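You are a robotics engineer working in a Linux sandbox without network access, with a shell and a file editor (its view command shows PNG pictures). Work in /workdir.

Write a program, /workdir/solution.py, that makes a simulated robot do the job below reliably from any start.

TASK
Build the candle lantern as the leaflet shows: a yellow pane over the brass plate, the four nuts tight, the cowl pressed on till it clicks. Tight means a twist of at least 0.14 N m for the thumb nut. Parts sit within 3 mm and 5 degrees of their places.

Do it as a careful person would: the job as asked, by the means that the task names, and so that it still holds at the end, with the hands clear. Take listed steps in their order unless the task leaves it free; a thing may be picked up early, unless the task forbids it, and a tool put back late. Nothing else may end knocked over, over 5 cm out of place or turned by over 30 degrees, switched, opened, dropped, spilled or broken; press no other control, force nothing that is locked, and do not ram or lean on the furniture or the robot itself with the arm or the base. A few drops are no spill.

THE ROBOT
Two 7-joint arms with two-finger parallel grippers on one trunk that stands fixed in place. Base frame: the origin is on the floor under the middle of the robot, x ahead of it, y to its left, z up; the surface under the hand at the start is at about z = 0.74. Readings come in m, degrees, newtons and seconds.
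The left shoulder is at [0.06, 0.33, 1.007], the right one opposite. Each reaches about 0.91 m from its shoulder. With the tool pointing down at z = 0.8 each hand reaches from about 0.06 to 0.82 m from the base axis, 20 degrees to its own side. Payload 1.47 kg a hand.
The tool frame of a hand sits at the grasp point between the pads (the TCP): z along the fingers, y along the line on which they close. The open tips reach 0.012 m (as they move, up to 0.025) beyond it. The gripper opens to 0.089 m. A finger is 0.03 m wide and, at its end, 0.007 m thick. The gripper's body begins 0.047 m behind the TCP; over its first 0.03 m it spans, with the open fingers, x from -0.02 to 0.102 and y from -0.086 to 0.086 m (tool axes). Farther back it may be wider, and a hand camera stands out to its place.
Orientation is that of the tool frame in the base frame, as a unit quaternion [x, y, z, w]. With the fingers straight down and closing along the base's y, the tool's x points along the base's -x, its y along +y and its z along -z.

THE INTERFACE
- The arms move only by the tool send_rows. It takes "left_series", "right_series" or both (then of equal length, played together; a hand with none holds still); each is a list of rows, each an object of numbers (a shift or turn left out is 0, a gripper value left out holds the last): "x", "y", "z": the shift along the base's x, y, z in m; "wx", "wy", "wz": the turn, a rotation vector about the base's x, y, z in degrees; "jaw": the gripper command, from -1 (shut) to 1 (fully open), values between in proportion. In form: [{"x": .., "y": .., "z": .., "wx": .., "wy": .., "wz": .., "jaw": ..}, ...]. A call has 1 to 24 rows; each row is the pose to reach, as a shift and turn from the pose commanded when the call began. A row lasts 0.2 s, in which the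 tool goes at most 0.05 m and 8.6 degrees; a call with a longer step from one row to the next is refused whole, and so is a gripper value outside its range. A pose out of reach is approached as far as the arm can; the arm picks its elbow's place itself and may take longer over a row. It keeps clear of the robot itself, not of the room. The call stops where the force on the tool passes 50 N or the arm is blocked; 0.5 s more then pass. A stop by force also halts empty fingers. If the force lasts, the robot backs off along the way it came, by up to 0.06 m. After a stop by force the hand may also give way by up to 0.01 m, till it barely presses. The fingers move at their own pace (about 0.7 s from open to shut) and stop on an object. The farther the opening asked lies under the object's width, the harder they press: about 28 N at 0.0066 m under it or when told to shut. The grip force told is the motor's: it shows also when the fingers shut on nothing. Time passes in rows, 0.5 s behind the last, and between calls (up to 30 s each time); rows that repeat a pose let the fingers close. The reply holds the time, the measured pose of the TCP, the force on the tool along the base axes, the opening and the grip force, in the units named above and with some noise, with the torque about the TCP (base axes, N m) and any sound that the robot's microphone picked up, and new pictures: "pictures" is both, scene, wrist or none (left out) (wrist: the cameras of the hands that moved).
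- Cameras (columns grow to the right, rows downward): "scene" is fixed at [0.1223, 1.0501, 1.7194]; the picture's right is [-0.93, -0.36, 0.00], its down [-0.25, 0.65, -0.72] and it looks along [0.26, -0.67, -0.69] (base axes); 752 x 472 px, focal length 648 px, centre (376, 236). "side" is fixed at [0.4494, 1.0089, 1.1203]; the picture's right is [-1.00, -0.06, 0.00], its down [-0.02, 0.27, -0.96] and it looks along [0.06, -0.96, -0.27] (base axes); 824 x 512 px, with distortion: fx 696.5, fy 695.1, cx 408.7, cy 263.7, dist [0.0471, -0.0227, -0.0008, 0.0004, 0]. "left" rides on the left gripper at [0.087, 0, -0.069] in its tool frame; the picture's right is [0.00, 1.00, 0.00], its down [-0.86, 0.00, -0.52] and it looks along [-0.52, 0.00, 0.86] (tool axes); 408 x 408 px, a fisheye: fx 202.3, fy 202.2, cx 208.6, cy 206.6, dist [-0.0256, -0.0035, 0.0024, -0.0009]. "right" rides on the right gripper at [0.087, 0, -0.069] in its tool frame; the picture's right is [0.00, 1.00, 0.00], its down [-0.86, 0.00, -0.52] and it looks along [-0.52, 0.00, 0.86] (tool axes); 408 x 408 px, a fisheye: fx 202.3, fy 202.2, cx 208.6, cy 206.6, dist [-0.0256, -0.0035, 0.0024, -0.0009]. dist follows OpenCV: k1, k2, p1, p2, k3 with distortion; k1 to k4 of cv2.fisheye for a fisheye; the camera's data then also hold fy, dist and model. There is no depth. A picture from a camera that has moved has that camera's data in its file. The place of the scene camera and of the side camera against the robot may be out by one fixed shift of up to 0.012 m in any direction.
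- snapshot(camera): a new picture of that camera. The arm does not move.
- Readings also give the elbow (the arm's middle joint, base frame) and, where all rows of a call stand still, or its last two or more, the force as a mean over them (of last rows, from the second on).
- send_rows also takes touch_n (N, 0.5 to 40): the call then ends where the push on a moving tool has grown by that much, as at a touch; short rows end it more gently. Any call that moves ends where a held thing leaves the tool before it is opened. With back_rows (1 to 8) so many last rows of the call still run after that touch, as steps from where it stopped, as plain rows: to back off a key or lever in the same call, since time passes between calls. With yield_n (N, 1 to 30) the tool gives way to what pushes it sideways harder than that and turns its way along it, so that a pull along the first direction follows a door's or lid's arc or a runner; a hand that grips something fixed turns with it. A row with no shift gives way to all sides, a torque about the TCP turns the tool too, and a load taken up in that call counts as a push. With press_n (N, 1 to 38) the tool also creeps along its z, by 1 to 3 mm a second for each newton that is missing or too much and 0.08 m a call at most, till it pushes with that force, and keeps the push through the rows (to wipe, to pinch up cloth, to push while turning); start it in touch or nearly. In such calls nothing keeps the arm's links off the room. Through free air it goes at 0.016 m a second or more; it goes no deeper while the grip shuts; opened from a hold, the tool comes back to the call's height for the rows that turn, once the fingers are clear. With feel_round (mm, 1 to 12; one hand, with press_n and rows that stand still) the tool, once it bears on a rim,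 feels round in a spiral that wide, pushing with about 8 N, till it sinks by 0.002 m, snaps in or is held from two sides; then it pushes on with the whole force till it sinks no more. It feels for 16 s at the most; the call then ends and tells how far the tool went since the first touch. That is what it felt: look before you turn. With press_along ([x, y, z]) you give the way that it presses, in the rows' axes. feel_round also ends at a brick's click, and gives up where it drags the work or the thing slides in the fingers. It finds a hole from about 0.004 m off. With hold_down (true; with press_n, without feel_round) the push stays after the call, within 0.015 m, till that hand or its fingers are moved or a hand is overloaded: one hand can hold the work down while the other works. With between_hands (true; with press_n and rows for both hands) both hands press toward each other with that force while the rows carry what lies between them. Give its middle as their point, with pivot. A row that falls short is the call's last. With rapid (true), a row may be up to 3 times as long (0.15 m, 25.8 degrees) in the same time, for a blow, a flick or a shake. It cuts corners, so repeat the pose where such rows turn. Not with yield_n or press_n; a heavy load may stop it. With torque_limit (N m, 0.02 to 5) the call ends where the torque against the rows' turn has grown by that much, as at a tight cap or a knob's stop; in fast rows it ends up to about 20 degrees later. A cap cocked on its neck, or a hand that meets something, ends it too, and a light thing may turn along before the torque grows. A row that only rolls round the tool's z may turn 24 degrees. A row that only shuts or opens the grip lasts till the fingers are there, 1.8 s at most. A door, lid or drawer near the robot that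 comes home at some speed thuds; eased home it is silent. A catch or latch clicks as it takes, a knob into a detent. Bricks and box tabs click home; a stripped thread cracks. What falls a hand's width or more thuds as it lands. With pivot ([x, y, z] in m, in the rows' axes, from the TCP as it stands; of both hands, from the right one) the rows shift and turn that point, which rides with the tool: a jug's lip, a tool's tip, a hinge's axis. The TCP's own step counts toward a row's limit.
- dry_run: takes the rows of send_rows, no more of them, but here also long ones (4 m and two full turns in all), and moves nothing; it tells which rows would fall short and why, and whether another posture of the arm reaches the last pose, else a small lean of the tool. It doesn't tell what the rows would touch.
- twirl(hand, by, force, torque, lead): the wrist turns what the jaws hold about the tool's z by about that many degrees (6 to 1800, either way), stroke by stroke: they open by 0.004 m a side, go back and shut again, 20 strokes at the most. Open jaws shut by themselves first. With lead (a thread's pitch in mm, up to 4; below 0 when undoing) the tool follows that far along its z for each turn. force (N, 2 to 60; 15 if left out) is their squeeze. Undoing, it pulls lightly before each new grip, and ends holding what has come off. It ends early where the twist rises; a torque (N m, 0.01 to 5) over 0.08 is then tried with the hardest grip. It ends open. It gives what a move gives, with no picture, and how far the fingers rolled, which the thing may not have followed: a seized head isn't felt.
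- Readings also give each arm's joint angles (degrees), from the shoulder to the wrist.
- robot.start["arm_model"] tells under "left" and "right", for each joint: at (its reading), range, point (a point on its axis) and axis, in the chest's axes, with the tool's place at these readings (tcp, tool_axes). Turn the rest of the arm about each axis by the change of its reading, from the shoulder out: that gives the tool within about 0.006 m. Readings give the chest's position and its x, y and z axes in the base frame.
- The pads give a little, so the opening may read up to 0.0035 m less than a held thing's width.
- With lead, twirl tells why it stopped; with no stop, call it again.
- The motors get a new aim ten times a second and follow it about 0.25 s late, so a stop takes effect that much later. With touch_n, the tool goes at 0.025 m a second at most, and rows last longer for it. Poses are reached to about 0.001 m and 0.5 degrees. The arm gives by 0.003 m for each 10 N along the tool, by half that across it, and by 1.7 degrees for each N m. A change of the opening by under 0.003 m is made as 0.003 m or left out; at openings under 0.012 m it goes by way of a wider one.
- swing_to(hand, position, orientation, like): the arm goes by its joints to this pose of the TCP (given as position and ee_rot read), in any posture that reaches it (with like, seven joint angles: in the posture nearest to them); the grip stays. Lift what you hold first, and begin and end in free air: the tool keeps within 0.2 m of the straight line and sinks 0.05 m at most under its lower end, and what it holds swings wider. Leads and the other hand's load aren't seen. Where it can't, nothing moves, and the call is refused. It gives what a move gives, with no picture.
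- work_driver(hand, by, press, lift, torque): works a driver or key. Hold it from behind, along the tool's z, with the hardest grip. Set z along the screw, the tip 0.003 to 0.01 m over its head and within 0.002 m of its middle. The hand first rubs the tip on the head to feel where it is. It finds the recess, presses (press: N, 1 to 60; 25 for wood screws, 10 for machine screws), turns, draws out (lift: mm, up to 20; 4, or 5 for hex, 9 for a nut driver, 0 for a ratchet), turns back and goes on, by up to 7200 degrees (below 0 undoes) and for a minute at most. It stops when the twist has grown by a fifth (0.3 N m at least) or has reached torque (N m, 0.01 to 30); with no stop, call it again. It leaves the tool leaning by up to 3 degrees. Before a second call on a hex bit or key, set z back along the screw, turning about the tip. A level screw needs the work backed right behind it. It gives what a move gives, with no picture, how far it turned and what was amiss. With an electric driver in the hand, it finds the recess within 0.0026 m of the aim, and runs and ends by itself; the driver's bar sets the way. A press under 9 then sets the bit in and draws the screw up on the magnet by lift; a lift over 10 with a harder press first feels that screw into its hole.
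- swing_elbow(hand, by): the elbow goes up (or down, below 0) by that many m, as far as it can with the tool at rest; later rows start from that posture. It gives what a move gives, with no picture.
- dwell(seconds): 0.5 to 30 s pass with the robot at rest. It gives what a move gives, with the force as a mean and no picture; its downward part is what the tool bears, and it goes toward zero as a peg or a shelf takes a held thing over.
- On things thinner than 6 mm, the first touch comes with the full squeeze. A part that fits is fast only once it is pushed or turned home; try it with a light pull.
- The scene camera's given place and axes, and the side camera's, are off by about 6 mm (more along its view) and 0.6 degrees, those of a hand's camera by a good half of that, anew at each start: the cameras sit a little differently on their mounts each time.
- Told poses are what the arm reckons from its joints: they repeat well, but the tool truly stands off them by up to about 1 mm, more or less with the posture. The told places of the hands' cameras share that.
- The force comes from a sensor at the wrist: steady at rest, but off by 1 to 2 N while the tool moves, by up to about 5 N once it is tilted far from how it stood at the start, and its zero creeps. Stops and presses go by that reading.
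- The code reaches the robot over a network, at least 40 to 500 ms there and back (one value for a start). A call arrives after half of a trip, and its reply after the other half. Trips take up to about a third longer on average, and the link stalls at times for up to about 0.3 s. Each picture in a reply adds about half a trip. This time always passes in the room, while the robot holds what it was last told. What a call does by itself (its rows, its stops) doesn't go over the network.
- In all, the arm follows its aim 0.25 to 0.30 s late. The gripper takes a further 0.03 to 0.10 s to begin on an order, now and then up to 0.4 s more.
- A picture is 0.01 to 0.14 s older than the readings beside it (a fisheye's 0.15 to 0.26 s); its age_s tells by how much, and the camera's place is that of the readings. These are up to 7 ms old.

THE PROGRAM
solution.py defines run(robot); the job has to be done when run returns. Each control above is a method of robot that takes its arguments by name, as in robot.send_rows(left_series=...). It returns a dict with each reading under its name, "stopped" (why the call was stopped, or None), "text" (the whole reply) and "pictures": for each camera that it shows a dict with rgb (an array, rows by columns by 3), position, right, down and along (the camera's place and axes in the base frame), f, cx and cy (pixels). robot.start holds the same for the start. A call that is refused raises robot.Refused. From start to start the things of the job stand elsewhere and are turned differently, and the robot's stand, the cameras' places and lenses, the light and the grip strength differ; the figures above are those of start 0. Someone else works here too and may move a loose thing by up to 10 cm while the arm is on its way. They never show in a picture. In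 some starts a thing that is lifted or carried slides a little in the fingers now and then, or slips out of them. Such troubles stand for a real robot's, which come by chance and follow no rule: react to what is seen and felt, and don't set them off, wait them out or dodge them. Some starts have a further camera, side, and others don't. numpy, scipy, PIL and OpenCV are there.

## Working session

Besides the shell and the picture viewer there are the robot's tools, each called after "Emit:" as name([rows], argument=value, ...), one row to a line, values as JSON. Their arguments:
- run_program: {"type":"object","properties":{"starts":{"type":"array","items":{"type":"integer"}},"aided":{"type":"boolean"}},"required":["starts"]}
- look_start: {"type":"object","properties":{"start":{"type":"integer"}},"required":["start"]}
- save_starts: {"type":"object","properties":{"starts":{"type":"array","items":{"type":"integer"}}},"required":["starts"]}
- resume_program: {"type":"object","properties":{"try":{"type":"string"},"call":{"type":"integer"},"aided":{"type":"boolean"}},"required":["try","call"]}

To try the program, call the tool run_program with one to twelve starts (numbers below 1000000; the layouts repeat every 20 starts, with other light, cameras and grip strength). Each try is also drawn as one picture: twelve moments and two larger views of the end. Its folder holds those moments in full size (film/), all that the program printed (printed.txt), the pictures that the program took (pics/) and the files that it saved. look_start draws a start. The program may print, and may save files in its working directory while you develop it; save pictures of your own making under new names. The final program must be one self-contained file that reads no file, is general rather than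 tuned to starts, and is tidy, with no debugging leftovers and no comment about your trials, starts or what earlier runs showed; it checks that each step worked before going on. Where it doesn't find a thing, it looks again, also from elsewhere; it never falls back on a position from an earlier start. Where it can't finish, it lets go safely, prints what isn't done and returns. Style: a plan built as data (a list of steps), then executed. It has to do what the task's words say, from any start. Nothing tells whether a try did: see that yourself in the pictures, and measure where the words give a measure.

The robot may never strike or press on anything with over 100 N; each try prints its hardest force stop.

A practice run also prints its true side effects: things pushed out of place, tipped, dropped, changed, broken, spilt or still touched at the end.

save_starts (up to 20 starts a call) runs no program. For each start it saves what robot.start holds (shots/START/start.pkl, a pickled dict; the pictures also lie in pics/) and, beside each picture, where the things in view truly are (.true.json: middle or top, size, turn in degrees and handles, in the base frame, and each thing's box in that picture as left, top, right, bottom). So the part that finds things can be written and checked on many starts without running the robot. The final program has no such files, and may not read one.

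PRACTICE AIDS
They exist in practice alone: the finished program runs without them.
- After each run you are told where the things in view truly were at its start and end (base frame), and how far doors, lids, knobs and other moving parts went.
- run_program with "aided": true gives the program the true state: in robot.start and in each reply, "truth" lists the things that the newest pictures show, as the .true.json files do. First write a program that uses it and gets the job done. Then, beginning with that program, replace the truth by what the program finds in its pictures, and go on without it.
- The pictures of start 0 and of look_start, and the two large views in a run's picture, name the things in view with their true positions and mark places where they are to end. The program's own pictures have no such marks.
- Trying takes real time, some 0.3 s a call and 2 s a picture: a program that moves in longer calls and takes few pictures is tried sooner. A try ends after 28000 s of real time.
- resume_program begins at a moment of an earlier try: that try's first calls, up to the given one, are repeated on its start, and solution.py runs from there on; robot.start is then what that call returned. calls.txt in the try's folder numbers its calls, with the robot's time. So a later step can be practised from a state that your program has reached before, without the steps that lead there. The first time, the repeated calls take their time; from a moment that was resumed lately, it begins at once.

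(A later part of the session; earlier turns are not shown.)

Emit:
run_program(starts=[155,161,160,162,163,165,166,167,168,170,174,175])

```text
start 155: the program ran to its end; ended at 1646 s after 774 calls; force stops 0; side effects: none; picture: runs/029_start155/film.png
truly, at the start (base frame, m): lantern base middle [0.523, 0.221, 0.802], turned -24.0 degrees; candle dish middle [0.289, 0.219, 0.748], turned 163.0 degrees; stub candle middle [0.444, 0.101, 0.762], turned -91.0 degrees; grooved post middle [0.265, 0.473, 0.795], turned -81.0 degrees; yellow pane middle [0.459, 0.411, 0.791], turned -105.0 degrees; grooved post middle [0.273, 0.423, 0.795], turned 99.0 degrees; teal pane middle [0.493, 0.402, 0.791], turned -105.0 degrees; grooved post middle [0.281, 0.374, 0.795], turned 9.0 degrees; yellow pane middle [0.561, 0.384, 0.791], turned -105.0 degrees; grooved post middle [0.289, 0.325, 0.795], turned -81.0 degrees; teal pane middle [0.527, 0.393, 0.791], turned -105.0 degrees; top frame middle [0.43, -0.013, 0.745], turned -172.0 degrees; copper hood middle [0.329, -0.205, 0.765], turned -5.0 degrees; thumb nut middle [0.581, -0.088, 0.747], turned -168.0 degrees; thumb nut middle [0.292, -0.048, 0.747], turned -177.0 degrees; thumb nut middle [0.246, -0.244, 0.747], turned 150.0 degrees
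truly, at the end (base frame, m): lantern base middle [0.526, 0.22, 0.802], turned -27.0 degrees; candle dish middle [0.525, 0.219, 0.761], turned -133.0 degrees; stub candle middle [0.524, 0.219, 0.779], turned -135.0 degrees; grooved post middle [0.588, 0.24, 0.798], turned 153.0 degrees; yellow pane middle [0.504, 0.179, 0.799], turned 153.0 degrees; grooved post middle [0.464, 0.2, 0.798], turned -27.0 degrees; teal pane middle [0.567, 0.199, 0.799], turned -117.0 degrees; grooved post middle [0.506, 0.281, 0.798], turned -118.0 degrees; yellow pane middle [0.547, 0.261, 0.799], turned 153.0 degrees; grooved post middle [0.545, 0.158, 0.798], turned 64.0 degrees; teal pane middle [0.485, 0.241, 0.799], turned -117.0 degrees; top frame middle [0.525, 0.219, 0.848], turned -117.0 degrees; copper hood middle [0.525, 0.22, 0.871], turned 63.0 degrees; thumb nut middle [0.464, 0.199, 0.86], turned -163.0 degrees; thumb nut middle [0.505, 0.281, 0.86], turned -114.0 degrees; thumb nut middle [0.546, 0.158, 0.86], turned 99.0 degrees
Trouble in step 'the candle into the dish': the candle is not where it was.
SLID 0 hops 25 calls 774 real 1211 cpu 107

start 161: the program ran to its end; ended at 1915 s after 933 calls; force stops 0; side effects: none; picture: runs/029_start161/film.png
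truly, at the start (base frame, m): lantern base middle [0.718, 0.059, 0.802], turned -64.0 degrees; candle dish middle [0.495, 0.025, 0.748], turned 112.0 degrees; stub candle middle [0.672, -0.319, 0.762], turned -106.0 degrees; grooved post middle [0.472, 0.363, 0.795], turned -79.0 degrees; yellow pane middle [0.604, 0.236, 0.791], turned -103.0 degrees; grooved post middle [0.482, 0.314, 0.795], turned 101.0 degrees; teal pane middle [0.638, 0.227, 0.791], turned -103.0 degrees; grooved post middle [0.492, 0.265, 0.795], turned 11.0 degrees; yellow pane middle [0.706, 0.211, 0.791], turned -103.0 degrees; grooved post middle [0.502, 0.216, 0.795], turned -79.0 degrees; teal pane middle [0.672, 0.219, 0.791], turned -103.0 degrees; top frame middle [0.665, -0.138, 0.745], turned -67.0 degrees; copper hood middle [0.487, -0.335, 0.765], turned -110.0 degrees; thumb nut middle [0.474, -0.204, 0.747], turned -60.0 degrees; thumb nut middle [0.534, -0.122, 0.747], turned 23.0 degrees; thumb nut middle [0.428, 0.153, 0.747], turned -54.0 degrees
truly, at the end (base frame, m): lantern base middle [0.603, 0.092, 0.802], turned -71.0 degrees; candle dish middle [0.603, 0.091, 0.761], turned 12.0 degrees; stub candle middle [0.603, 0.091, 0.779], turned -87.0 degrees; grooved post middle [0.545, 0.121, 0.798], turned -72.0 degrees; yellow pane middle [0.648, 0.107, 0.799], turned 109.0 degrees; grooved post middle [0.662, 0.063, 0.798], turned 110.0 degrees; teal pane middle [0.618, 0.048, 0.799], turned -161.0 degrees; grooved post middle [0.574, 0.033, 0.798], turned 19.0 degrees; yellow pane middle [0.56, 0.076, 0.799], turned 109.0 degrees; grooved post middle [0.632, 0.15, 0.798], turned -161.0 degrees; teal pane middle [0.588, 0.135, 0.799], turned -161.0 degrees;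 top frame middle [0.603, 0.092, 0.848], turned 19.0 degrees; copper hood middle [0.603, 0.092, 0.871], turned -71.0 degrees; thumb nut middle [0.545, 0.121, 0.86], turned -69.0 degrees; thumb nut middle [0.662, 0.063, 0.86], turned 10.0 degrees; thumb nut middle [0.575, 0.034, 0.86], turned -94.0 degrees
Trouble in step 'the hood into the frame': the hood slipped out of the fingers.
SLID 2 hops 25 calls 933 real 1410 cpu 173

start 160: the program ran to its end; ended at 1668 s after 809 calls; force stops 0; side effects: none; picture: runs/029_start160/film.png
truly, at the start (base frame, m): lantern base middle [0.506, 0.211, 0.802], turned -80.0 degrees; candle dish middle [0.318, 0.106, 0.748], turned 151.0 degrees; stub candle middle [0.363, 0.032, 0.762], turned 137.0 degrees; grooved post middle [0.336, 0.442, 0.795], turned -72.0 degrees; yellow pane middle [0.452, 0.389, 0.791], turned -94.0 degrees; grooved post middle [0.352, 0.395, 0.795], turned 108.0 degrees; teal pane middle [0.487, 0.387, 0.791], turned -94.0 degrees; grooved post middle [0.367, 0.347, 0.795], turned 18.0 degrees; yellow pane middle [0.557, 0.382, 0.791], turned -94.0 degrees; grooved post middle [0.383, 0.3, 0.795], turned -72.0 degrees; teal pane middle [0.522, 0.384, 0.791], turned -94.0 degrees; top frame middle [0.596, -0.027, 0.745], turned -164.0 degrees; copper hood middle [0.346, -0.211, 0.765], turned 93.0 degrees; thumb nut middle [0.564, -0.146, 0.747], turned 83.0 degrees; thumb nut middle [0.56, -0.218, 0.747], turned -64.0 degrees; thumb nut middle [0.451, 0.039, 0.747], turned -175.0 degrees
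truly, at the end (base frame, m): lantern base middle [0.509, 0.209, 0.802], turned -82.0 degrees; candle dish middle [0.509, 0.208, 0.761], turned -172.0 degrees; stub candle middle [0.509, 0.207, 0.779], turned 175.0 degrees; grooved post middle [0.549, 0.261, 0.798], turned -172.0 degrees; yellow pane middle [0.464, 0.202, 0.799], turned 98.0 degrees; grooved post middle [0.561, 0.169, 0.798], turned 98.0 degrees; teal pane middle [0.516, 0.162, 0.799], turned -173.0 degrees; grooved post middle [0.47, 0.157, 0.798], turned 7.0 degrees; yellow pane middle [0.556, 0.214, 0.799], turned 98.0 degrees; grooved post middle [0.457, 0.248, 0.798], turned -82.0 degrees; teal pane middle [0.503, 0.254, 0.799], turned -173.0 degrees; top frame middle [0.509, 0.208, 0.848], turned -83.0 degrees; copper hood middle [0.509, 0.209, 0.871], turned 97.0 degrees; thumb nut middle [0.561, 0.169, 0.86], turned 31.0 degrees; thumb nut middle [0.47, 0.157, 0.86], turned -27.0 degrees; thumb nut middle [0.457, 0.248, 0.86], turned -138.0 degrees
SLID 0 hops 29 calls 809 real 1200 cpu 99

start 162: the program ran to its end; ended at 1539 s after 793 calls; force stops 0; side effects: none; picture: runs/029_start162/film.png
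truly, at the start (base frame, m): lantern base middle [0.457, 0.171, 0.802], turned 81.0 degrees; candle dish middle [0.316, 0.041, 0.748], turned -37.0 degrees; stub candle middle [0.433, -0.208, 0.762], turned 33.0 degrees; grooved post middle [0.288, 0.472, 0.795], turned -80.0 degrees; yellow pane middle [0.47, 0.319, 0.791], turned -53.0 degrees; grooved post middle [0.297, 0.422, 0.795], turned 100.0 degrees; teal pane middle [0.498, 0.34, 0.791], turned -53.0 degrees; grooved post middle [0.306, 0.373, 0.795], turned 10.0 degrees; yellow pane middle [0.554, 0.382, 0.791], turned -53.0 degrees; grooved post middle [0.315, 0.324, 0.795], turned -80.0 degrees; teal pane middle [0.526, 0.361, 0.791], turned -53.0 degrees; top frame middle [0.474, -0.03, 0.745], turned 10.0 degrees; copper hood middle [0.33, -0.319, 0.765], turned -51.0 degrees; thumb nut middle [0.28, -0.02, 0.747], turned -104.0 degrees; thumb nut middle [0.338, -0.142, 0.747], turned -121.0 degrees; thumb nut middle [0.64, -0.146, 0.747], turned 141.0 degrees
truly, at the end (base frame, m): lantern base middle [0.46, 0.169, 0.802], turned 79.0 degrees; candle dish middle [0.459, 0.169, 0.761], turned -47.0 degrees; stub candle middle [0.459, 0.169, 0.779], turned 141.0 degrees; grooved post middle [0.496, 0.115, 0.798], turned 80.0 degrees; yellow pane middle [0.504, 0.159, 0.799], turned -101.0 degrees; grooved post middle [0.514, 0.205, 0.798], turned 168.0 degrees; teal pane middle [0.469, 0.214, 0.799], turned -11.0 degrees; grooved post middle [0.423, 0.222, 0.798], turned -101.0 degrees; yellow pane middle [0.414, 0.177, 0.799], turned -101.0 degrees; grooved post middle [0.406, 0.132, 0.798], turned -11.0 degrees; teal pane middle [0.451, 0.123, 0.799], turned -10.0 degrees; top frame middle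 [0.46, 0.169, 0.848], turned 79.0 degrees; copper hood middle [0.459, 0.168, 0.871], turned -11.0 degrees; thumb nut middle [0.406, 0.132, 0.86], turned -139.0 degrees; thumb nut middle [0.423, 0.222, 0.86], turned -110.0 degrees; thumb nut middle [0.513, 0.205, 0.86], turned -172.0 degrees
SLID 0 hops 24 calls 793 real 1159 cpu 94

start 163: the program ran to its end; ended at 1462 s after 760 calls; force stops 0; side effects: none; picture: runs/029_start163/film.png
truly, at the start (base frame, m): lantern base middle [0.595, 0.031, 0.802], turned 121.0 degrees; candle dish middle [0.368, -0.044, 0.748], turned 125.0 degrees; stub candle middle [0.431, -0.122, 0.762], turned -28.0 degrees; grooved post middle [0.366, 0.27, 0.795], turned -76.0 degrees; yellow pane middle [0.482, 0.219, 0.791], turned -101.0 degrees; grooved post middle [0.379, 0.221, 0.795], turned 104.0 degrees; teal pane middle [0.516, 0.212, 0.791], turned -101.0 degrees; grooved post middle [0.391, 0.173, 0.795], turned 14.0 degrees; yellow pane middle [0.585, 0.198, 0.791], turned -101.0 degrees; grooved post middle [0.403, 0.124, 0.795], turned -76.0 degrees; teal pane middle [0.55, 0.205, 0.791], turned -101.0 degrees; top frame middle [0.55, -0.235, 0.745], turned -78.0 degrees; copper hood middle [0.345, -0.371, 0.765], turned -43.0 degrees; thumb nut middle [0.327, 0.023, 0.747], turned 42.0 degrees; thumb nut middle [0.366, -0.242, 0.747], turned -111.0 degrees; thumb nut middle [0.597, -0.108, 0.747], turned 150.0 degrees
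truly, at the end (base frame, m): lantern base middle [0.597, 0.031, 0.802], turned 119.0 degrees; candle dish middle [0.598, 0.031, 0.761], turned 125.0 degrees; stub candle middle [0.597, 0.031, 0.779], turned -28.0 degrees; grooved post middle [0.659, 0.014, 0.798], turned 119.0 degrees; yellow pane middle [0.557, 0.01, 0.799], turned -60.0 degrees; grooved post middle [0.58, -0.031, 0.798], turned 29.0 degrees; teal pane middle [0.575, 0.071, 0.799], turned 29.0 degrees; grooved post middle [0.535, 0.049, 0.798], turned -62.0 degrees; yellow pane middle [0.637, 0.054, 0.799], turned -61.0 degrees; grooved post middle [0.615, 0.093, 0.798], turned -151.0 degrees; teal pane middle [0.62, -0.009, 0.799], turned 29.0 degrees; top frame middle [0.597, 0.032, 0.848], turned -61.0 degrees; copper hood middle [0.597, 0.032, 0.871], turned 29.0 degrees; thumb nut middle [0.58, -0.031, 0.86], turned -26.0 degrees; thumb nut middle [0.66, 0.014, 0.86], turned -108.0 degrees; thumb nut middle [0.615, 0.094, 0.86], turned 175.0 degrees
SLID 0 hops 29 calls 760 real 1112 cpu 87

start 165: the program ran to its end; ended at 1490 s after 807 calls; force stops 0; side effects: none; picture: runs/029_start165/film.png
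truly, at the start (base frame, m): lantern base middle [0.477, 0.109, 0.802], turned 80.0 degrees; candle dish middle [0.303, -0.055, 0.748], turned -92.0 degrees; stub candle middle [0.598, -0.167, 0.762], turned 113.0 degrees; grooved post middle [0.356, 0.265, 0.795], turned -93.0 degrees; yellow pane middle [0.486, 0.277, 0.791], turned -76.0 degrees; grooved post middle [0.354, 0.215, 0.795], turned 87.0 degrees; teal pane middle [0.52, 0.285, 0.791], turned -76.0 degrees; grooved post middle [0.352, 0.165, 0.795], turned -3.0 degrees; yellow pane middle [0.588, 0.302, 0.791], turned -76.0 degrees; grooved post middle [0.349, 0.115, 0.795], turned -93.0 degrees; teal pane middle [0.554, 0.294, 0.791], turned -76.0 degrees; top frame middle [0.472, -0.08, 0.745], turned 57.0 degrees; copper hood middle [0.308, -0.176, 0.765], turned 79.0 degrees; thumb nut middle [0.573, -0.261, 0.747], turned -136.0 degrees; thumb nut middle [0.294, -0.305, 0.747], turned 45.0 degrees; thumb nut middle [0.309, 0.017, 0.747], turned -173.0 degrees
truly, at the end (base frame, m): lantern base middle [0.481, 0.11, 0.802], turned 79.0 degrees; candle dish middle [0.48, 0.109, 0.761], turned -42.0 degrees; stub candle middle [0.48, 0.109, 0.779], turned 133.0 degrees; grooved post middle [0.535, 0.146, 0.798], turned 169.0 degrees; yellow pane middle [0.435, 0.119, 0.799], turned -101.0 degrees; grooved post middle [0.427, 0.073, 0.798], turned -10.0 degrees; teal pane middle [0.49, 0.155, 0.799], turned -11.0 degrees; grooved post middle [0.518, 0.056, 0.798], turned 79.0 degrees; yellow pane middle [0.527, 0.101, 0.799], turned -101.0 degrees; grooved post middle [0.445, 0.163, 0.798], turned -101.0 degrees; teal pane middle [0.473, 0.064, 0.799], turned -11.0 degrees; top frame middle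 [0.481, 0.109, 0.848], turned 79.0 degrees; copper hood middle [0.481, 0.109, 0.871], turned 79.0 degrees; thumb nut middle [0.427, 0.073, 0.86], turned -176.0 degrees; thumb nut middle [0.444, 0.163, 0.86], turned 65.0 degrees; thumb nut middle [0.517, 0.056, 0.86], turned 115.0 degrees
Trouble in step 'the frame over the rods': the frame slipped out of the fingers.
SLID 2 hops 24 calls 807 real 1161 cpu 111

start 166: the program ran to its end; ended at 1472 s after 779 calls; force stops 0; side effects: none; picture: runs/029_start166/film.png
truly, at the start (base frame, m): lantern base middle [0.585, 0.052, 0.802], turned -160.0 degrees; candle dish middle [0.343, -0.144, 0.748], turned -105.0 degrees; stub candle middle [0.638, -0.219, 0.762], turned -20.0 degrees; grooved post middle [0.378, 0.34, 0.795], turned -90.0 degrees; yellow pane middle [0.471, 0.204, 0.791], turned -68.0 degrees; grooved post middle [0.379, 0.29, 0.795], turned 90.0 degrees; teal pane middle [0.503, 0.217, 0.791], turned -68.0 degrees; grooved post middle [0.379, 0.24, 0.795], turned 0.0 degrees; yellow pane middle [0.568, 0.243, 0.791], turned -68.0 degrees; grooved post middle [0.379, 0.19, 0.795], turned -90.0 degrees; teal pane middle [0.535, 0.23, 0.791], turned -68.0 degrees; top frame middle [0.465, -0.126, 0.745], turned -19.0 degrees; copper hood middle [0.489, -0.333, 0.765], turned -176.0 degrees; thumb nut middle [0.71, -0.018, 0.747], turned 139.0 degrees; thumb nut middle [0.409, -0.302, 0.747], turned -48.0 degrees; thumb nut middle [0.333, -0.058, 0.747], turned -174.0 degrees
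truly, at the end (base frame, m): lantern base middle [0.59, 0.054, 0.802], turned -164.0 degrees; candle dish middle [0.59, 0.054, 0.761], turned -57.0 degrees; stub candle middle [0.59, 0.054, 0.779], turned -3.0 degrees; grooved post middle [0.533, 0.086, 0.798], turned -73.0 degrees; yellow pane middle [0.603, 0.01, 0.799], turned 16.0 degrees; grooved post middle [0.621, 0.111, 0.798], turned -164.0 degrees; teal pane middle [0.546, 0.041, 0.799], turned -74.0 degrees; grooved post middle [0.647, 0.023, 0.798], turned 107.0 degrees; yellow pane middle [0.577, 0.098, 0.799], turned 16.0 degrees; grooved post middle [0.559, -0.003, 0.798], turned 16.0 degrees; teal pane middle [0.634, 0.066, 0.799], turned -74.0 degrees; top frame middle [0.59, 0.054, 0.848], turned 17.0 degrees; copper hood middle [0.59, 0.054, 0.871], turned -163.0 degrees; thumb nut middle [0.647, 0.023, 0.86], turned 65.0 degrees; thumb nut middle [0.559, -0.003, 0.86], turned -34.0 degrees; thumb nut middle [0.622, 0.111, 0.86], turned 173.0 degrees
SLID 0 hops 23 calls 779 real 1138 cpu 91

start 167: the program ran to its end; ended at 2208 s after 990 calls; force stops 0; side effects: none; picture: runs/029_start167/film.png
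truly, at the start (base frame, m): lantern base middle [0.527, 0.12, 0.802], turned 88.0 degrees; candle dish middle [0.339, -0.022, 0.748], turned 70.0 degrees; stub candle middle [0.286, -0.255, 0.762], turned -165.0 degrees; grooved post middle [0.346, 0.296, 0.795], turned -104.0 degrees; yellow pane middle [0.418, 0.275, 0.791], turned -74.0 degrees; grooved post middle [0.334, 0.247, 0.795], turned 76.0 degrees; teal pane middle [0.452, 0.285, 0.791], turned -74.0 degrees; grooved post middle [0.322, 0.199, 0.795], turned -14.0 degrees; yellow pane middle [0.519, 0.304, 0.791], turned -74.0 degrees; grooved post middle [0.311, 0.15, 0.795], turned -104.0 degrees; teal pane middle [0.486, 0.294, 0.791], turned -74.0 degrees; top frame middle [0.521, -0.185, 0.745], turned -7.0 degrees; copper hood middle [0.593, -0.379, 0.765], turned 154.0 degrees; thumb nut middle [0.305, -0.451, 0.747], turned -127.0 degrees; thumb nut middle [0.464, -0.307, 0.747], turned -144.0 degrees; thumb nut middle [0.645, -0.167, 0.747], turned -109.0 degrees
truly, at the end (base frame, m): lantern base middle [0.54, 0.116, 0.802], turned 82.0 degrees; candle dish middle [0.539, 0.117, 0.761], turned 92.0 degrees; grooved post middle [0.592, 0.156, 0.798], turned 173.0 degrees; yellow pane middle [0.586, 0.11, 0.799], turned -97.0 degrees; grooved post middle [0.58, 0.065, 0.798], turned 82.0 degrees; teal pane middle [0.546, 0.162, 0.799], turned -7.0 degrees; grooved post middle [0.488, 0.077, 0.798], turned -8.0 degrees; yellow pane middle [0.494, 0.123, 0.799], turned -98.0 degrees; grooved post middle [0.5, 0.168, 0.798], turned -99.0 degrees; teal pane middle [0.534, 0.07, 0.799], turned -7.0 degrees; top frame middle [0.54, 0.117, 0.848], turned -7.0 degrees; copper hood middle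 [0.539, 0.117, 0.871], turned 173.0 degrees; thumb nut middle [0.5, 0.168, 0.86], turned -74.0 degrees; thumb nut middle [0.488, 0.077, 0.86], turned -153.0 degrees; thumb nut middle [0.591, 0.156, 0.86], turned -61.0 degrees; thumb nut middle [0.579, 0.065, 0.86], turned -162.0 degrees
Trouble in step 'nut 2 onto its rod': the nut slipped out of the fingers.
Trouble in step 'nut 2 onto its rod': the nut slipped out of the fingers.
Trouble in step 'nut 2 onto its rod': the nut is not where it was.
Trouble in step 'nut 2 onto its rod': the nut slipped out of the fingers.
Trouble in step 'nut 4 onto its rod': the nut slipped out of the fingers.
SLID 5 hops 24 calls 990 real 1545 cpu 196

start 168: the program ran to its end; ended at 1879 s after 815 calls; force stops 0; side effects: none; picture: runs/029_start168/film.png
truly, at the start (base frame, m): lantern base middle [0.456, 0.02, 0.802], turned -171.0 degrees; candle dish middle [0.513, -0.145, 0.748], turned -105.0 degrees; stub candle middle [0.701, -0.377, 0.762], turned 90.0 degrees; grooved post middle [0.327, 0.216, 0.795], turned -93.0 degrees; yellow pane middle [0.573, 0.15, 0.791], turned -81.0 degrees; grooved post middle [0.325, 0.166, 0.795], turned 87.0 degrees; teal pane middle [0.607, 0.156, 0.791], turned -81.0 degrees; grooved post middle [0.323, 0.116, 0.795], turned -3.0 degrees; yellow pane middle [0.676, 0.167, 0.791], turned -81.0 degrees; grooved post middle [0.321, 0.066, 0.795], turned -93.0 degrees; teal pane middle [0.642, 0.161, 0.791], turned -81.0 degrees; top frame middle [0.631, -0.197, 0.745], turned -79.0 degrees; copper hood middle [0.562, -0.362, 0.765], turned 62.0 degrees; thumb nut middle [0.329, -0.041, 0.747], turned -61.0 degrees; thumb nut middle [0.363, -0.396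, 0.747], turned 76.0 degrees; thumb nut middle [0.467, -0.304, 0.747], turned 59.0 degrees
truly, at the end (base frame, m): lantern base middle [0.456, 0.019, 0.802], turned 179.0 degrees; candle dish middle [0.456, 0.018, 0.761], turned -106.0 degrees; stub candle middle [0.456, 0.018, 0.779], turned 94.0 degrees; grooved post middle [0.503, 0.064, 0.798], turned 179.0 degrees; yellow pane middle [0.455, -0.028, 0.799], turned -1.0 degrees; grooved post middle [0.408, -0.026, 0.798], turned -1.0 degrees; teal pane middle [0.502, 0.018, 0.799], turned -92.0 degrees; grooved post middle [0.411, 0.066, 0.798], turned -91.0 degrees; yellow pane middle [0.457, 0.066, 0.799], turned -1.0 degrees; grooved post middle [0.501, -0.028, 0.798], turned 89.0 degrees; teal pane middle [0.41, 0.019, 0.799], turned -92.0 degrees; top frame middle [0.456, 0.019, 0.848], turned -91.0 degrees; copper hood middle [0.457, 0.019, 0.871], turned 89.0 degrees; thumb nut middle [0.501, -0.028, 0.86], turned 39.0 degrees; thumb nut middle [0.409, -0.026, 0.86], turned 104.0 degrees; thumb nut middle [0.503, 0.064, 0.86], turned 71.0 degrees
Trouble in step 'nut 4 onto its rod': the nut slipped out of the fingers.
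SLID 1 hops 25 calls 815 real 1356 cpu 114

start 170: the program ran to its end; ended at 1650 s after 794 calls; force stops 0; side effects: none; picture: runs/029_start170/film.png
truly, at the start (base frame, m): lantern base middle [0.66, 0.191, 0.802], turned -163.0 degrees; candle dish middle [0.474, 0.222, 0.748], turned -92.0 degrees; stub candle middle [0.499, -0.085, 0.762], turned -5.0 degrees; grooved post middle [0.38, 0.53, 0.795], turned -74.0 degrees; yellow pane middle [0.524, 0.37, 0.791], turned -96.0 degrees; grooved post middle [0.394, 0.482, 0.795], turned 106.0 degrees; teal pane middle [0.559, 0.366, 0.791], turned -96.0 degrees; grooved post middle [0.408, 0.434, 0.795], turned 16.0 degrees; yellow pane middle [0.628, 0.358, 0.791], turned -96.0 degrees; grooved post middle [0.422, 0.386, 0.795], turned -74.0 degrees; teal pane middle [0.594, 0.362, 0.791], turned -96.0 degrees; top frame middle [0.655, -0.183, 0.745], turned 145.0 degrees; copper hood middle [0.611, -0.039, 0.765], turned -11.0 degrees; thumb nut middle [0.515, 0.023, 0.747], turned 72.0 degrees; thumb nut middle [0.469, 0.099, 0.747], turned -46.0 degrees; thumb nut middle [0.609, 0.067, 0.747], turned -35.0 degrees
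truly, at the end (base frame, m): lantern base middle [0.65, 0.195, 0.802], turned -168.0 degrees; candle dish middle [0.65, 0.194, 0.761], turned -49.0 degrees; stub candle middle [0.65, 0.194, 0.779], turned 38.0 degrees; grooved post middle [0.686, 0.25, 0.798], turned -168.0 degrees; yellow pane middle [0.659, 0.15, 0.799], turned -168.0 degrees; grooved post middle [0.615, 0.14, 0.798], turned 12.0 degrees; teal pane middle [0.605, 0.185, 0.799], turned 102.0 degrees; grooved post middle [0.595, 0.23, 0.798], turned -77.0 degrees; yellow pane middle [0.641, 0.24, 0.799], turned -168.0 degrees; grooved post middle [0.705, 0.159, 0.798], turned 103.0 degrees; teal pane middle [0.695, 0.204, 0.799], turned 102.0 degrees; top frame middle [0.65, 0.194, 0.848], turned 102.0 degrees; copper hood middle [0.65, 0.195, 0.871], turned 12.0 degrees; thumb nut middle [0.615, 0.14, 0.86], turned 54.0 degrees; thumb nut middle [0.685, 0.249, 0.86], turned -71.0 degrees; thumb nut middle [0.704, 0.159, 0.86], turned 6.0 degrees
SLID 0 hops 26 calls 794 real 1248 cpu 90

start 174: the program ran to its end; ended at 1527 s after 823 calls; force stops 0; side effects: none; picture: runs/029_start174/film.png
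truly, at the start (base frame, m): lantern base middle [0.564, -0.039, 0.802], turned -92.0 degrees; candle dish middle [0.396, 0.042, 0.748], turned -162.0 degrees; stub candle middle [0.314, -0.379, 0.762], turned -117.0 degrees; grooved post middle [0.239, 0.343, 0.795], turned -79.0 degrees; yellow pane middle [0.473, 0.228, 0.791], turned -128.0 degrees; grooved post middle [0.249, 0.294, 0.795], turned 101.0 degrees; teal pane middle [0.501, 0.206, 0.791], turned -128.0 degrees; grooved post middle [0.258, 0.245, 0.795], turned 11.0 degrees; yellow pane middle [0.556, 0.163, 0.791], turned -128.0 degrees; grooved post middle [0.268, 0.196, 0.795], turned -79.0 degrees; teal pane middle [0.528, 0.185, 0.791], turned -128.0 degrees; top frame middle [0.36, -0.12, 0.745], turned -91.0 degrees; copper hood middle [0.472, -0.303, 0.765], turned 19.0 degrees; thumb nut middle [0.238, -0.416, 0.747], turned -95.0 degrees; thumb nut middle [0.235, -0.053, 0.747], turned -9.0 degrees; thumb nut middle [0.396, 0.137, 0.747], turned 27.0 degrees
truly, at the end (base frame, m): lantern base middle [0.559, -0.018, 0.802], turned -97.0 degrees; candle dish middle [0.558, -0.019, 0.761], turned 161.0 degrees; stub candle middle [0.558, -0.019, 0.779], turned -124.0 degrees; grooved post middle [0.61, 0.021, 0.798], turned 172.0 degrees; yellow pane middle [0.513, -0.013, 0.799], turned 83.0 degrees; grooved post middle [0.599, -0.069, 0.798], turned 83.0 degrees; teal pane middle [0.554, -0.064, 0.799], turned 173.0 degrees; grooved post middle [0.507, -0.058, 0.798], turned -6.0 degrees; yellow pane middle [0.604, -0.024, 0.799], turned 83.0 degrees; grooved post middle [0.519, 0.033, 0.798], turned -98.0 degrees; teal pane middle [0.564, 0.028, 0.799], turned 173.0 degrees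; top frame middle [0.56, -0.018, 0.848], turned -97.0 degrees; copper hood middle [0.559, -0.018, 0.871], turned 83.0 degrees; thumb nut middle [0.61, 0.022, 0.86], turned -45.0 degrees; thumb nut middle [0.599, -0.07, 0.86], turned -76.0 degrees; thumb nut middle [0.507, -0.058, 0.86], turned -41.0 degrees
SLID 0 hops 29 calls 823 real 1206 cpu 92

start 175: the program ran to its end; ended at 1488 s after 809 calls; force stops 0; side effects: none; picture: runs/029_start175/film.png
truly, at the start (base frame, m): lantern base middle [0.523, 0.221, 0.802], turned -24.0 degrees; candle dish middle [0.289, 0.219, 0.748], turned 163.0 degrees; stub candle middle [0.444, 0.101, 0.762], turned -91.0 degrees; grooved post middle [0.265, 0.473, 0.795], turned -81.0 degrees; yellow pane middle [0.459, 0.411, 0.791], turned -105.0 degrees; grooved post middle [0.273, 0.423, 0.795], turned 99.0 degrees; teal pane middle [0.493, 0.402, 0.791], turned -105.0 degrees; grooved post middle [0.281, 0.374, 0.795], turned 9.0 degrees; yellow pane middle [0.561, 0.384, 0.791], turned -105.0 degrees; grooved post middle [0.289, 0.325, 0.795], turned -81.0 degrees; teal pane middle [0.527, 0.393, 0.791], turned -105.0 degrees; top frame middle [0.43, -0.013, 0.745], turned -172.0 degrees; copper hood middle [0.329, -0.205, 0.765], turned -5.0 degrees; thumb nut middle [0.581, -0.088, 0.747], turned -168.0 degrees; thumb nut middle [0.292, -0.048, 0.747], turned -177.0 degrees; thumb nut middle [0.246, -0.244, 0.747], turned 150.0 degrees
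truly, at the end (base frame, m): lantern base middle [0.53, 0.216, 0.802], turned -28.0 degrees; candle dish middle [0.529, 0.216, 0.761], turned -134.0 degrees; stub candle middle [0.529, 0.216, 0.779], turned -28.0 degrees; grooved post middle [0.593, 0.236, 0.798], turned 152.0 degrees; yellow pane middle [0.509, 0.176, 0.799], turned 152.0 degrees; grooved post middle [0.468, 0.197, 0.798], turned -27.0 degrees; teal pane middle [0.572, 0.195, 0.799], turned -118.0 degrees; grooved post middle [0.511, 0.279, 0.798], turned -118.0 degrees; yellow pane middle [0.551, 0.258, 0.799], turned 152.0 degrees; grooved post middle [0.55, 0.154, 0.798], turned 62.0 degrees; teal pane middle [0.49, 0.238, 0.799], turned -118.0 degrees; top frame middle [0.53, 0.217, 0.848], turned -118.0 degrees; copper hood middle [0.53, 0.216, 0.871], turned 62.0 degrees; thumb nut middle [0.468, 0.197, 0.86], turned -154.0 degrees; thumb nut middle [0.511, 0.279, 0.86], turned -115.0 degrees; thumb nut middle [0.549, 0.154, 0.86], turned 98.0 degrees
SLID 0 hops 31 calls 809 real 1178 cpu 93
```

```bash
cd /workdir; ls runs | tail -14; grep -h "pushed\|pressed" runs/029*/dbg.txt | head -40; python dev/t47.py 029 2>&1 | tail -30
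```

```text
028_start164
028_start169
029_start155
029_start160
029_start161
029_start162
029_start163
029_start165
029_start166
029_start167
029_start168
029_start170
029_start174
029_start175
766: pushed [528.6 219.  909.4] [-4.3  0.8 22.1] ['heard: snap']
768: pressed True [ 2.3 -0.4  2.7]
800: pushed [511.6 207.2 910.3] [-6.5  0.7 22.6] ['heard: snap']
802: pressed True [ 2.8 -2.5  3.2]
925: pushed [604.   91.4 916.8] [-1.   0.   0.6] ['heard: snap', "stopped in row 13 (left hand): the force on the tool changed by as much as was asked; the commanded pose now lies on the row's line, as far along as the tool got"]
926: pressed True [ 0.4 -1.4 -0.1]
783: pushed [461.2 170.4 911.5] [-2.7 -4.8 19.5] ['heard: snap']
786: pressed True [1.1 0.6 2.3]
753: pushed [596.6  32.7 916.2] [-0.5 -0.1  1.1] ['heard: snap', "stopped in row 15 (right hand): the force on the tool changed by as much as was asked; the commanded pose now lies on the row's line, as far along as the tool got"]
754: pressed True [1.4 1.  0.4]
796: pushed [482.9 112.  910.9] [-1.9 -4.  19. ] ['heard: snap']
799: pressed True [2.5 1.5 2.7]
770: pushed [592.2  54.6 912.8] [-3.9 -2.8 21.2] ['heard: snap']
773: pressed True [2.8 2.4 3.1]
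983: pushed [542.6 115.1 908.7] [-1.9  2.1 20.5] ['heard: snap']
985: pressed True [ 3.7 -1.6  2.5]
806: pushed [457.8  17.1 909.8] [-5.5  2.2 20.2] ['heard: snap']
808: pressed True [ 1.  -3.1  2.7]
784: pushed [653.4 194.  911.6] [-4.9  0.9 20. ] ['heard: snap']
787: pressed True [ 2.6 -1.6  2.3]
814: pushed [562.6 -16.9 911.9] [-4.3 -2.6 22.3] ['heard: snap']
817: pressed True [1.7 1.8 2.2]
800: pushed [533.3 215.9 908.5] [-4.2  2.6 19.3] ['heard: snap']
802: pressed True [2.7 0.6 2.9]
029_start155 j4 175@141 r0.225 | 
029_start165 j4 176@368 r0.236 | 
029_start167 j4 175@67 r0.238 | 
029_start168 lel 0.50@680 r0.27 | 
029_start174 lel 0.47@196 r0.18 j4 181@193 r0.180 | 
029_start175 j4 175@109 r0.226 | 
```

```bash
cd /workdir; for d in runs/029*/; do echo "== $d"; cat $d/printed.txt | tail -5; done; grep "drawn" runs/029*/dbg.txt | cut -c1-200 | head -70
```

```text
== runs/029_start155/
Trouble in step 'the candle into the dish': the candle is not where it was.
SLID 0 hops 25 calls 774 real 1211 cpu 107
== runs/029_start160/
SLID 0 hops 29 calls 809 real 1200 cpu 99
== runs/029_start161/
Trouble in step 'the hood into the frame': the hood slipped out of the fingers.
SLID 2 hops 25 calls 933 real 1410 cpu 173
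== runs/029_start162/
SLID 0 hops 24 calls 793 real 1159 cpu 94
== runs/029_start163/
SLID 0 hops 29 calls 760 real 1112 cpu 87
== runs/029_start165/
Trouble in step 'the frame over the rods': the frame slipped out of the fingers.
SLID 2 hops 24 calls 807 real 1161 cpu 111
== runs/029_start166/
SLID 0 hops 23 calls 779 real 1138 cpu 91
== runs/029_start167/
Trouble in step 'nut 2 onto its rod': the nut slipped out of the fingers.
Trouble in step 'nut 2 onto its rod': the nut is not where it was.
Trouble in step 'nut 2 onto its rod': the nut slipped out of the fingers.
Trouble in step 'nut 4 onto its rod': the nut slipped out of the fingers.
SLID 5 hops 24 calls 990 real 1545 cpu 196
== runs/029_start168/
Trouble in step 'nut 4 onto its rod': the nut slipped out of the fingers.
SLID 1 hops 25 calls 815 real 1356 cpu 114
== runs/029_start170/
SLID 0 hops 26 calls 794 real 1248 cpu 90
== runs/029_start174/
SLID 0 hops 29 calls 823 real 1206 cpu 92
== runs/029_start175/
SLID 0 hops 31 calls 809 real 1178 cpu 93
runs/029_start155/dbg.txt:410: drawn 5/0.5 1/0.5 8/0.5 11/0.5 11/0.5 13/0.5 14/0.5 18/0.5 19/0.8 21/0.8
runs/029_start155/dbg.txt:498: drawn 8/0.5 9/0.5 10/0.5 12/0.5 11/0.5 16/0.5 20/0.5 17/0.8 22/0.8
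runs/029_start155/dbg.txt:589: drawn 5/0.5 7/0.5 8/0.5 13/0.5 12/0.5 14/0.5 15/0.5 16/0.8 18/0.8 22/0.8
runs/029_start155/dbg.txt:713: drawn 12/0.5 16/0.5 11/0.5 17/0.5 18/0.8 19/0.8 20/0.8
runs/029_start160/dbg.txt:417: drawn 11/0.5 10/0.5 10/0.5 12/0.5 15/0.5 16/0.5 18/0.5 20/0.8 22/0.8
runs/029_start160/dbg.txt:502: drawn 11/0.5 9/0.5 12/0.5 13/0.5 12/0.5 14/0.5 18/0.5 18/0.5 18/0.8
runs/029_start160/dbg.txt:612: drawn 9/0.5 12/0.5 13/0.5 13/0.5 14/0.5 18/0.5 19/0.8 24/0.8
runs/029_start160/dbg.txt:736: drawn 8/0.5 10/0.5 10/0.5 12/0.5 13/0.5 16/0.5 19/0.8 19/0.8 24/0.8
runs/029_start161/dbg.txt:440: drawn 5/0.4 7/0.4 8/0.4 9/0.4 11/0.4 16/0.4 17/0.4 17/0.4 18/0.4 22/0.8
runs/029_start161/dbg.txt:530: drawn 5/0.4 7/0.4 7/0.4 8/0.4 10/0.4 12/0.4 14/0.4 15/0.4 16/0.4 19/0.8 21/0.8
runs/029_start161/dbg.txt:627: drawn 6/0.4 9/0.4 11/0.4 12/0.4 21/0.4 15/0.4 19/0.4
runs/029_start161/dbg.txt:743: drawn 6/0.4 7/0.4 11/0.4 11/0.4 17/0.4 16/0.4 20/0.4 22/0.8
runs/029_start162/dbg.txt:414: drawn 6/0.4 6/0.4 12/0.4 12/0.4 10/0.4 16/0.4 12/0.4 18/0.4 18/0.8 22/0.8
runs/029_start162/dbg.txt:506: drawn 6/0.4 7/0.4 7/0.4 7/0.4 9/0.4 10/0.4 13/0.4 13/0.4 14/0.4 15/0.8 21/0.8 21/0.8 15/0.8
runs/029_start162/dbg.txt:601: drawn 10/0.4 10/0.4 14/0.4 15/0.4 15/0.4 19/0.8 17/0.8
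runs/029_start162/dbg.txt:726: drawn 8/0.4 16/0.4 14/0.4 12/0.4 16/0.4 18/0.4 20/0.8 20/0.8
runs/029_start163/dbg.txt:420: drawn 6/0.4 8/0.4 9/0.4 11/0.4 12/0.4 14/0.4 12/0.4 14/0.4 17/0.7 25/0.7 22/0.7
runs/029_start163/dbg.txt:510: drawn 7/0.4 8/0.4 10/0.4 9/0.4 12/0.4 14/0.4 17/0.4 15/0.4 16/0.4 17/0.7
runs/029_start163/dbg.txt:604: drawn 9/0.4 18/0.4 13/0.4 17/0.4 17/0.4 24/0.4
runs/029_start163/dbg.txt:696: drawn 10/0.4 9/0.4 11/0.4 13/0.4 15/0.4 19/0.7 18/0.7 25/0.7
runs/029_start165/dbg.txt:452: drawn 6/0.3 7/0.3 9/0.3 11/0.3 13/0.3 11/0.3 15/0.3 18/0.3 20/0.8 21/0.8
runs/029_start165/dbg.txt:548: drawn 5/0.3 4/0.3 6/0.3 7/0.3 9/0.3 10/0.3 11/0.3 10/0.3 14/0.3 17/0.3 17/0.8 21/0.8 19/0.8
runs/029_start165/dbg.txt:640: drawn 8/0.3 11/0.3 11/0.3 20/0.3 15/0.3 20/0.3 20/0.8
runs/029_start165/dbg.txt:731: drawn 8/0.3 10/0.3 8/0.3 14/0.3 15/0.3 17/0.3 18/0.8 20/0.8
runs/029_start166/dbg.txt:410: drawn 7/0.4 11/0.4 10/0.4 11/0.4 15/0.4 18/0.8 17/0.8 18/0.8 20/0.8
runs/029_start166/dbg.txt:510: drawn 8/0.4 9/0.4 11/0.4 13/0.4 13/0.4 15/0.4 15/0.8 23/0.8 24/0.8 23/0.8
runs/029_start166/dbg.txt:601: drawn 6/0.4 7/0.4 10/0.4 11/0.4 13/0.4 15/0.4 19/0.8 23/0.8 21/0.8
runs/029_start166/dbg.txt:720: drawn 8/0.4 9/0.4 12/0.4 14/0.4 15/0.8 18/0.8 19/0.8 20/0.8
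runs/029_start167/dbg.txt:411: drawn 7/0.4 7/0.4 8/0.4 9/0.4 12/0.4 14/0.4 15/0.4 17/0.4 18/0.7 19/0.7
runs/029_start167/dbg.txt:685: drawn 6/0.4 4/0.4 7/0.4 6/0.4 10/0.4 12/0.4 13/0.4 14/0.4 16/0.4 16/0.7 17/0.7
runs/029_start167/dbg.txt:780: drawn 13/0.4 13/0.4 14/0.4 18/0.7 19/0.7 19/0.7
runs/029_start167/dbg.txt:932: drawn 8/0.4 12/0.4 14/0.4 15/0.4 16/0.7 18/0.7 18/0.7
runs/029_start168/dbg.txt:401: drawn 6/0.3 8/0.3 8/0.3 9/0.3 14/0.3 13/0.3 17/0.8 17/0.8 16/0.8
runs/029_start168/dbg.txt:511: drawn 10/0.3 9/0.3 11/0.3 12/0.3 15/0.3 17/0.8 21/0.8 19/0.8
runs/029_start168/dbg.txt:609: drawn 8/0.3 9/0.3 15/0.3 11/0.3 15/0.3 17/0.8 18/0.8 26/0.8 23/0.8
runs/029_start168/dbg.txt:744: drawn 8/0.3 8/0.3 10/0.3 13/0.3 14/0.3 18/0.3 17/0.3 19/0.8
runs/029_start170/dbg.txt:456: drawn 8/0.3 8/0.3 8/0.3 10/0.3 10/0.3 14/0.3 15/0.3 18/0.9 18/0.9 24/0.9
runs/029_start170/dbg.txt:544: drawn 6/0.3 6/0.3 8/0.3 9/0.3 11/0.3 11/0.3 15/0.3 15/0.9 19/0.9 22/0.9 21/0.9
runs/029_start170/dbg.txt:639: drawn 7/0.3 6/0.3 8/0.3 11/0.3 10/0.3 14/0.3 16/0.3 17/0.3 17/0.9 22/0.9
runs/029_start170/dbg.txt:729: drawn 9/0.3 9/0.3 11/0.3 13/0.3 15/0.3 17/0.9 19/0.9 20/0.9
runs/029_start174/dbg.txt:450: drawn 9/0.4 10/0.4 11/0.4 13/0.4 15/0.4 18/0.4 18/0.7 25/0.7
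runs/029_start174/dbg.txt:544: drawn 13/0.4 9/0.4 9/0.4 10/0.4 14/0.4 16/0.4 17/0.7 18/0.7 21/0.7
runs/029_start174/dbg.txt:636: drawn 7/0.4 9/0.4 11/0.4 12/0.4 14/0.4 15/0.4 17/0.4 19/0.4 23/0.7
runs/029_start174/dbg.txt:759: drawn 8/0.4 11/0.4 12/0.4 14/0.4 18/0.4 19/0.7 20/0.7
runs/029_start175/dbg.txt:437: drawn 7/0.5 10/0.5 11/0.5 10/0.5 12/0.5 13/0.5 15/0.8 19/0.8 18/0.8 25/0.8
runs/029_start175/dbg.txt:527: drawn 5/0.5 6/0.5 11/0.5 8/0.5 8/0.5 10/0.5 15/0.5 15/0.5 19/0.8 19/0.8 18/0.8
runs/029_start175/dbg.txt:620: drawn 8/0.5 9/0.5 12/0.5 12/0.5 15/0.5 16/0.8 17/0.8 20/0.8 22/0.8
runs/029_start175/dbg.txt:750: drawn 8/0.5 10/0.5 12/0.5 12/0.5 16/0.5 19/0.5 18/0.8 20/0.8
```

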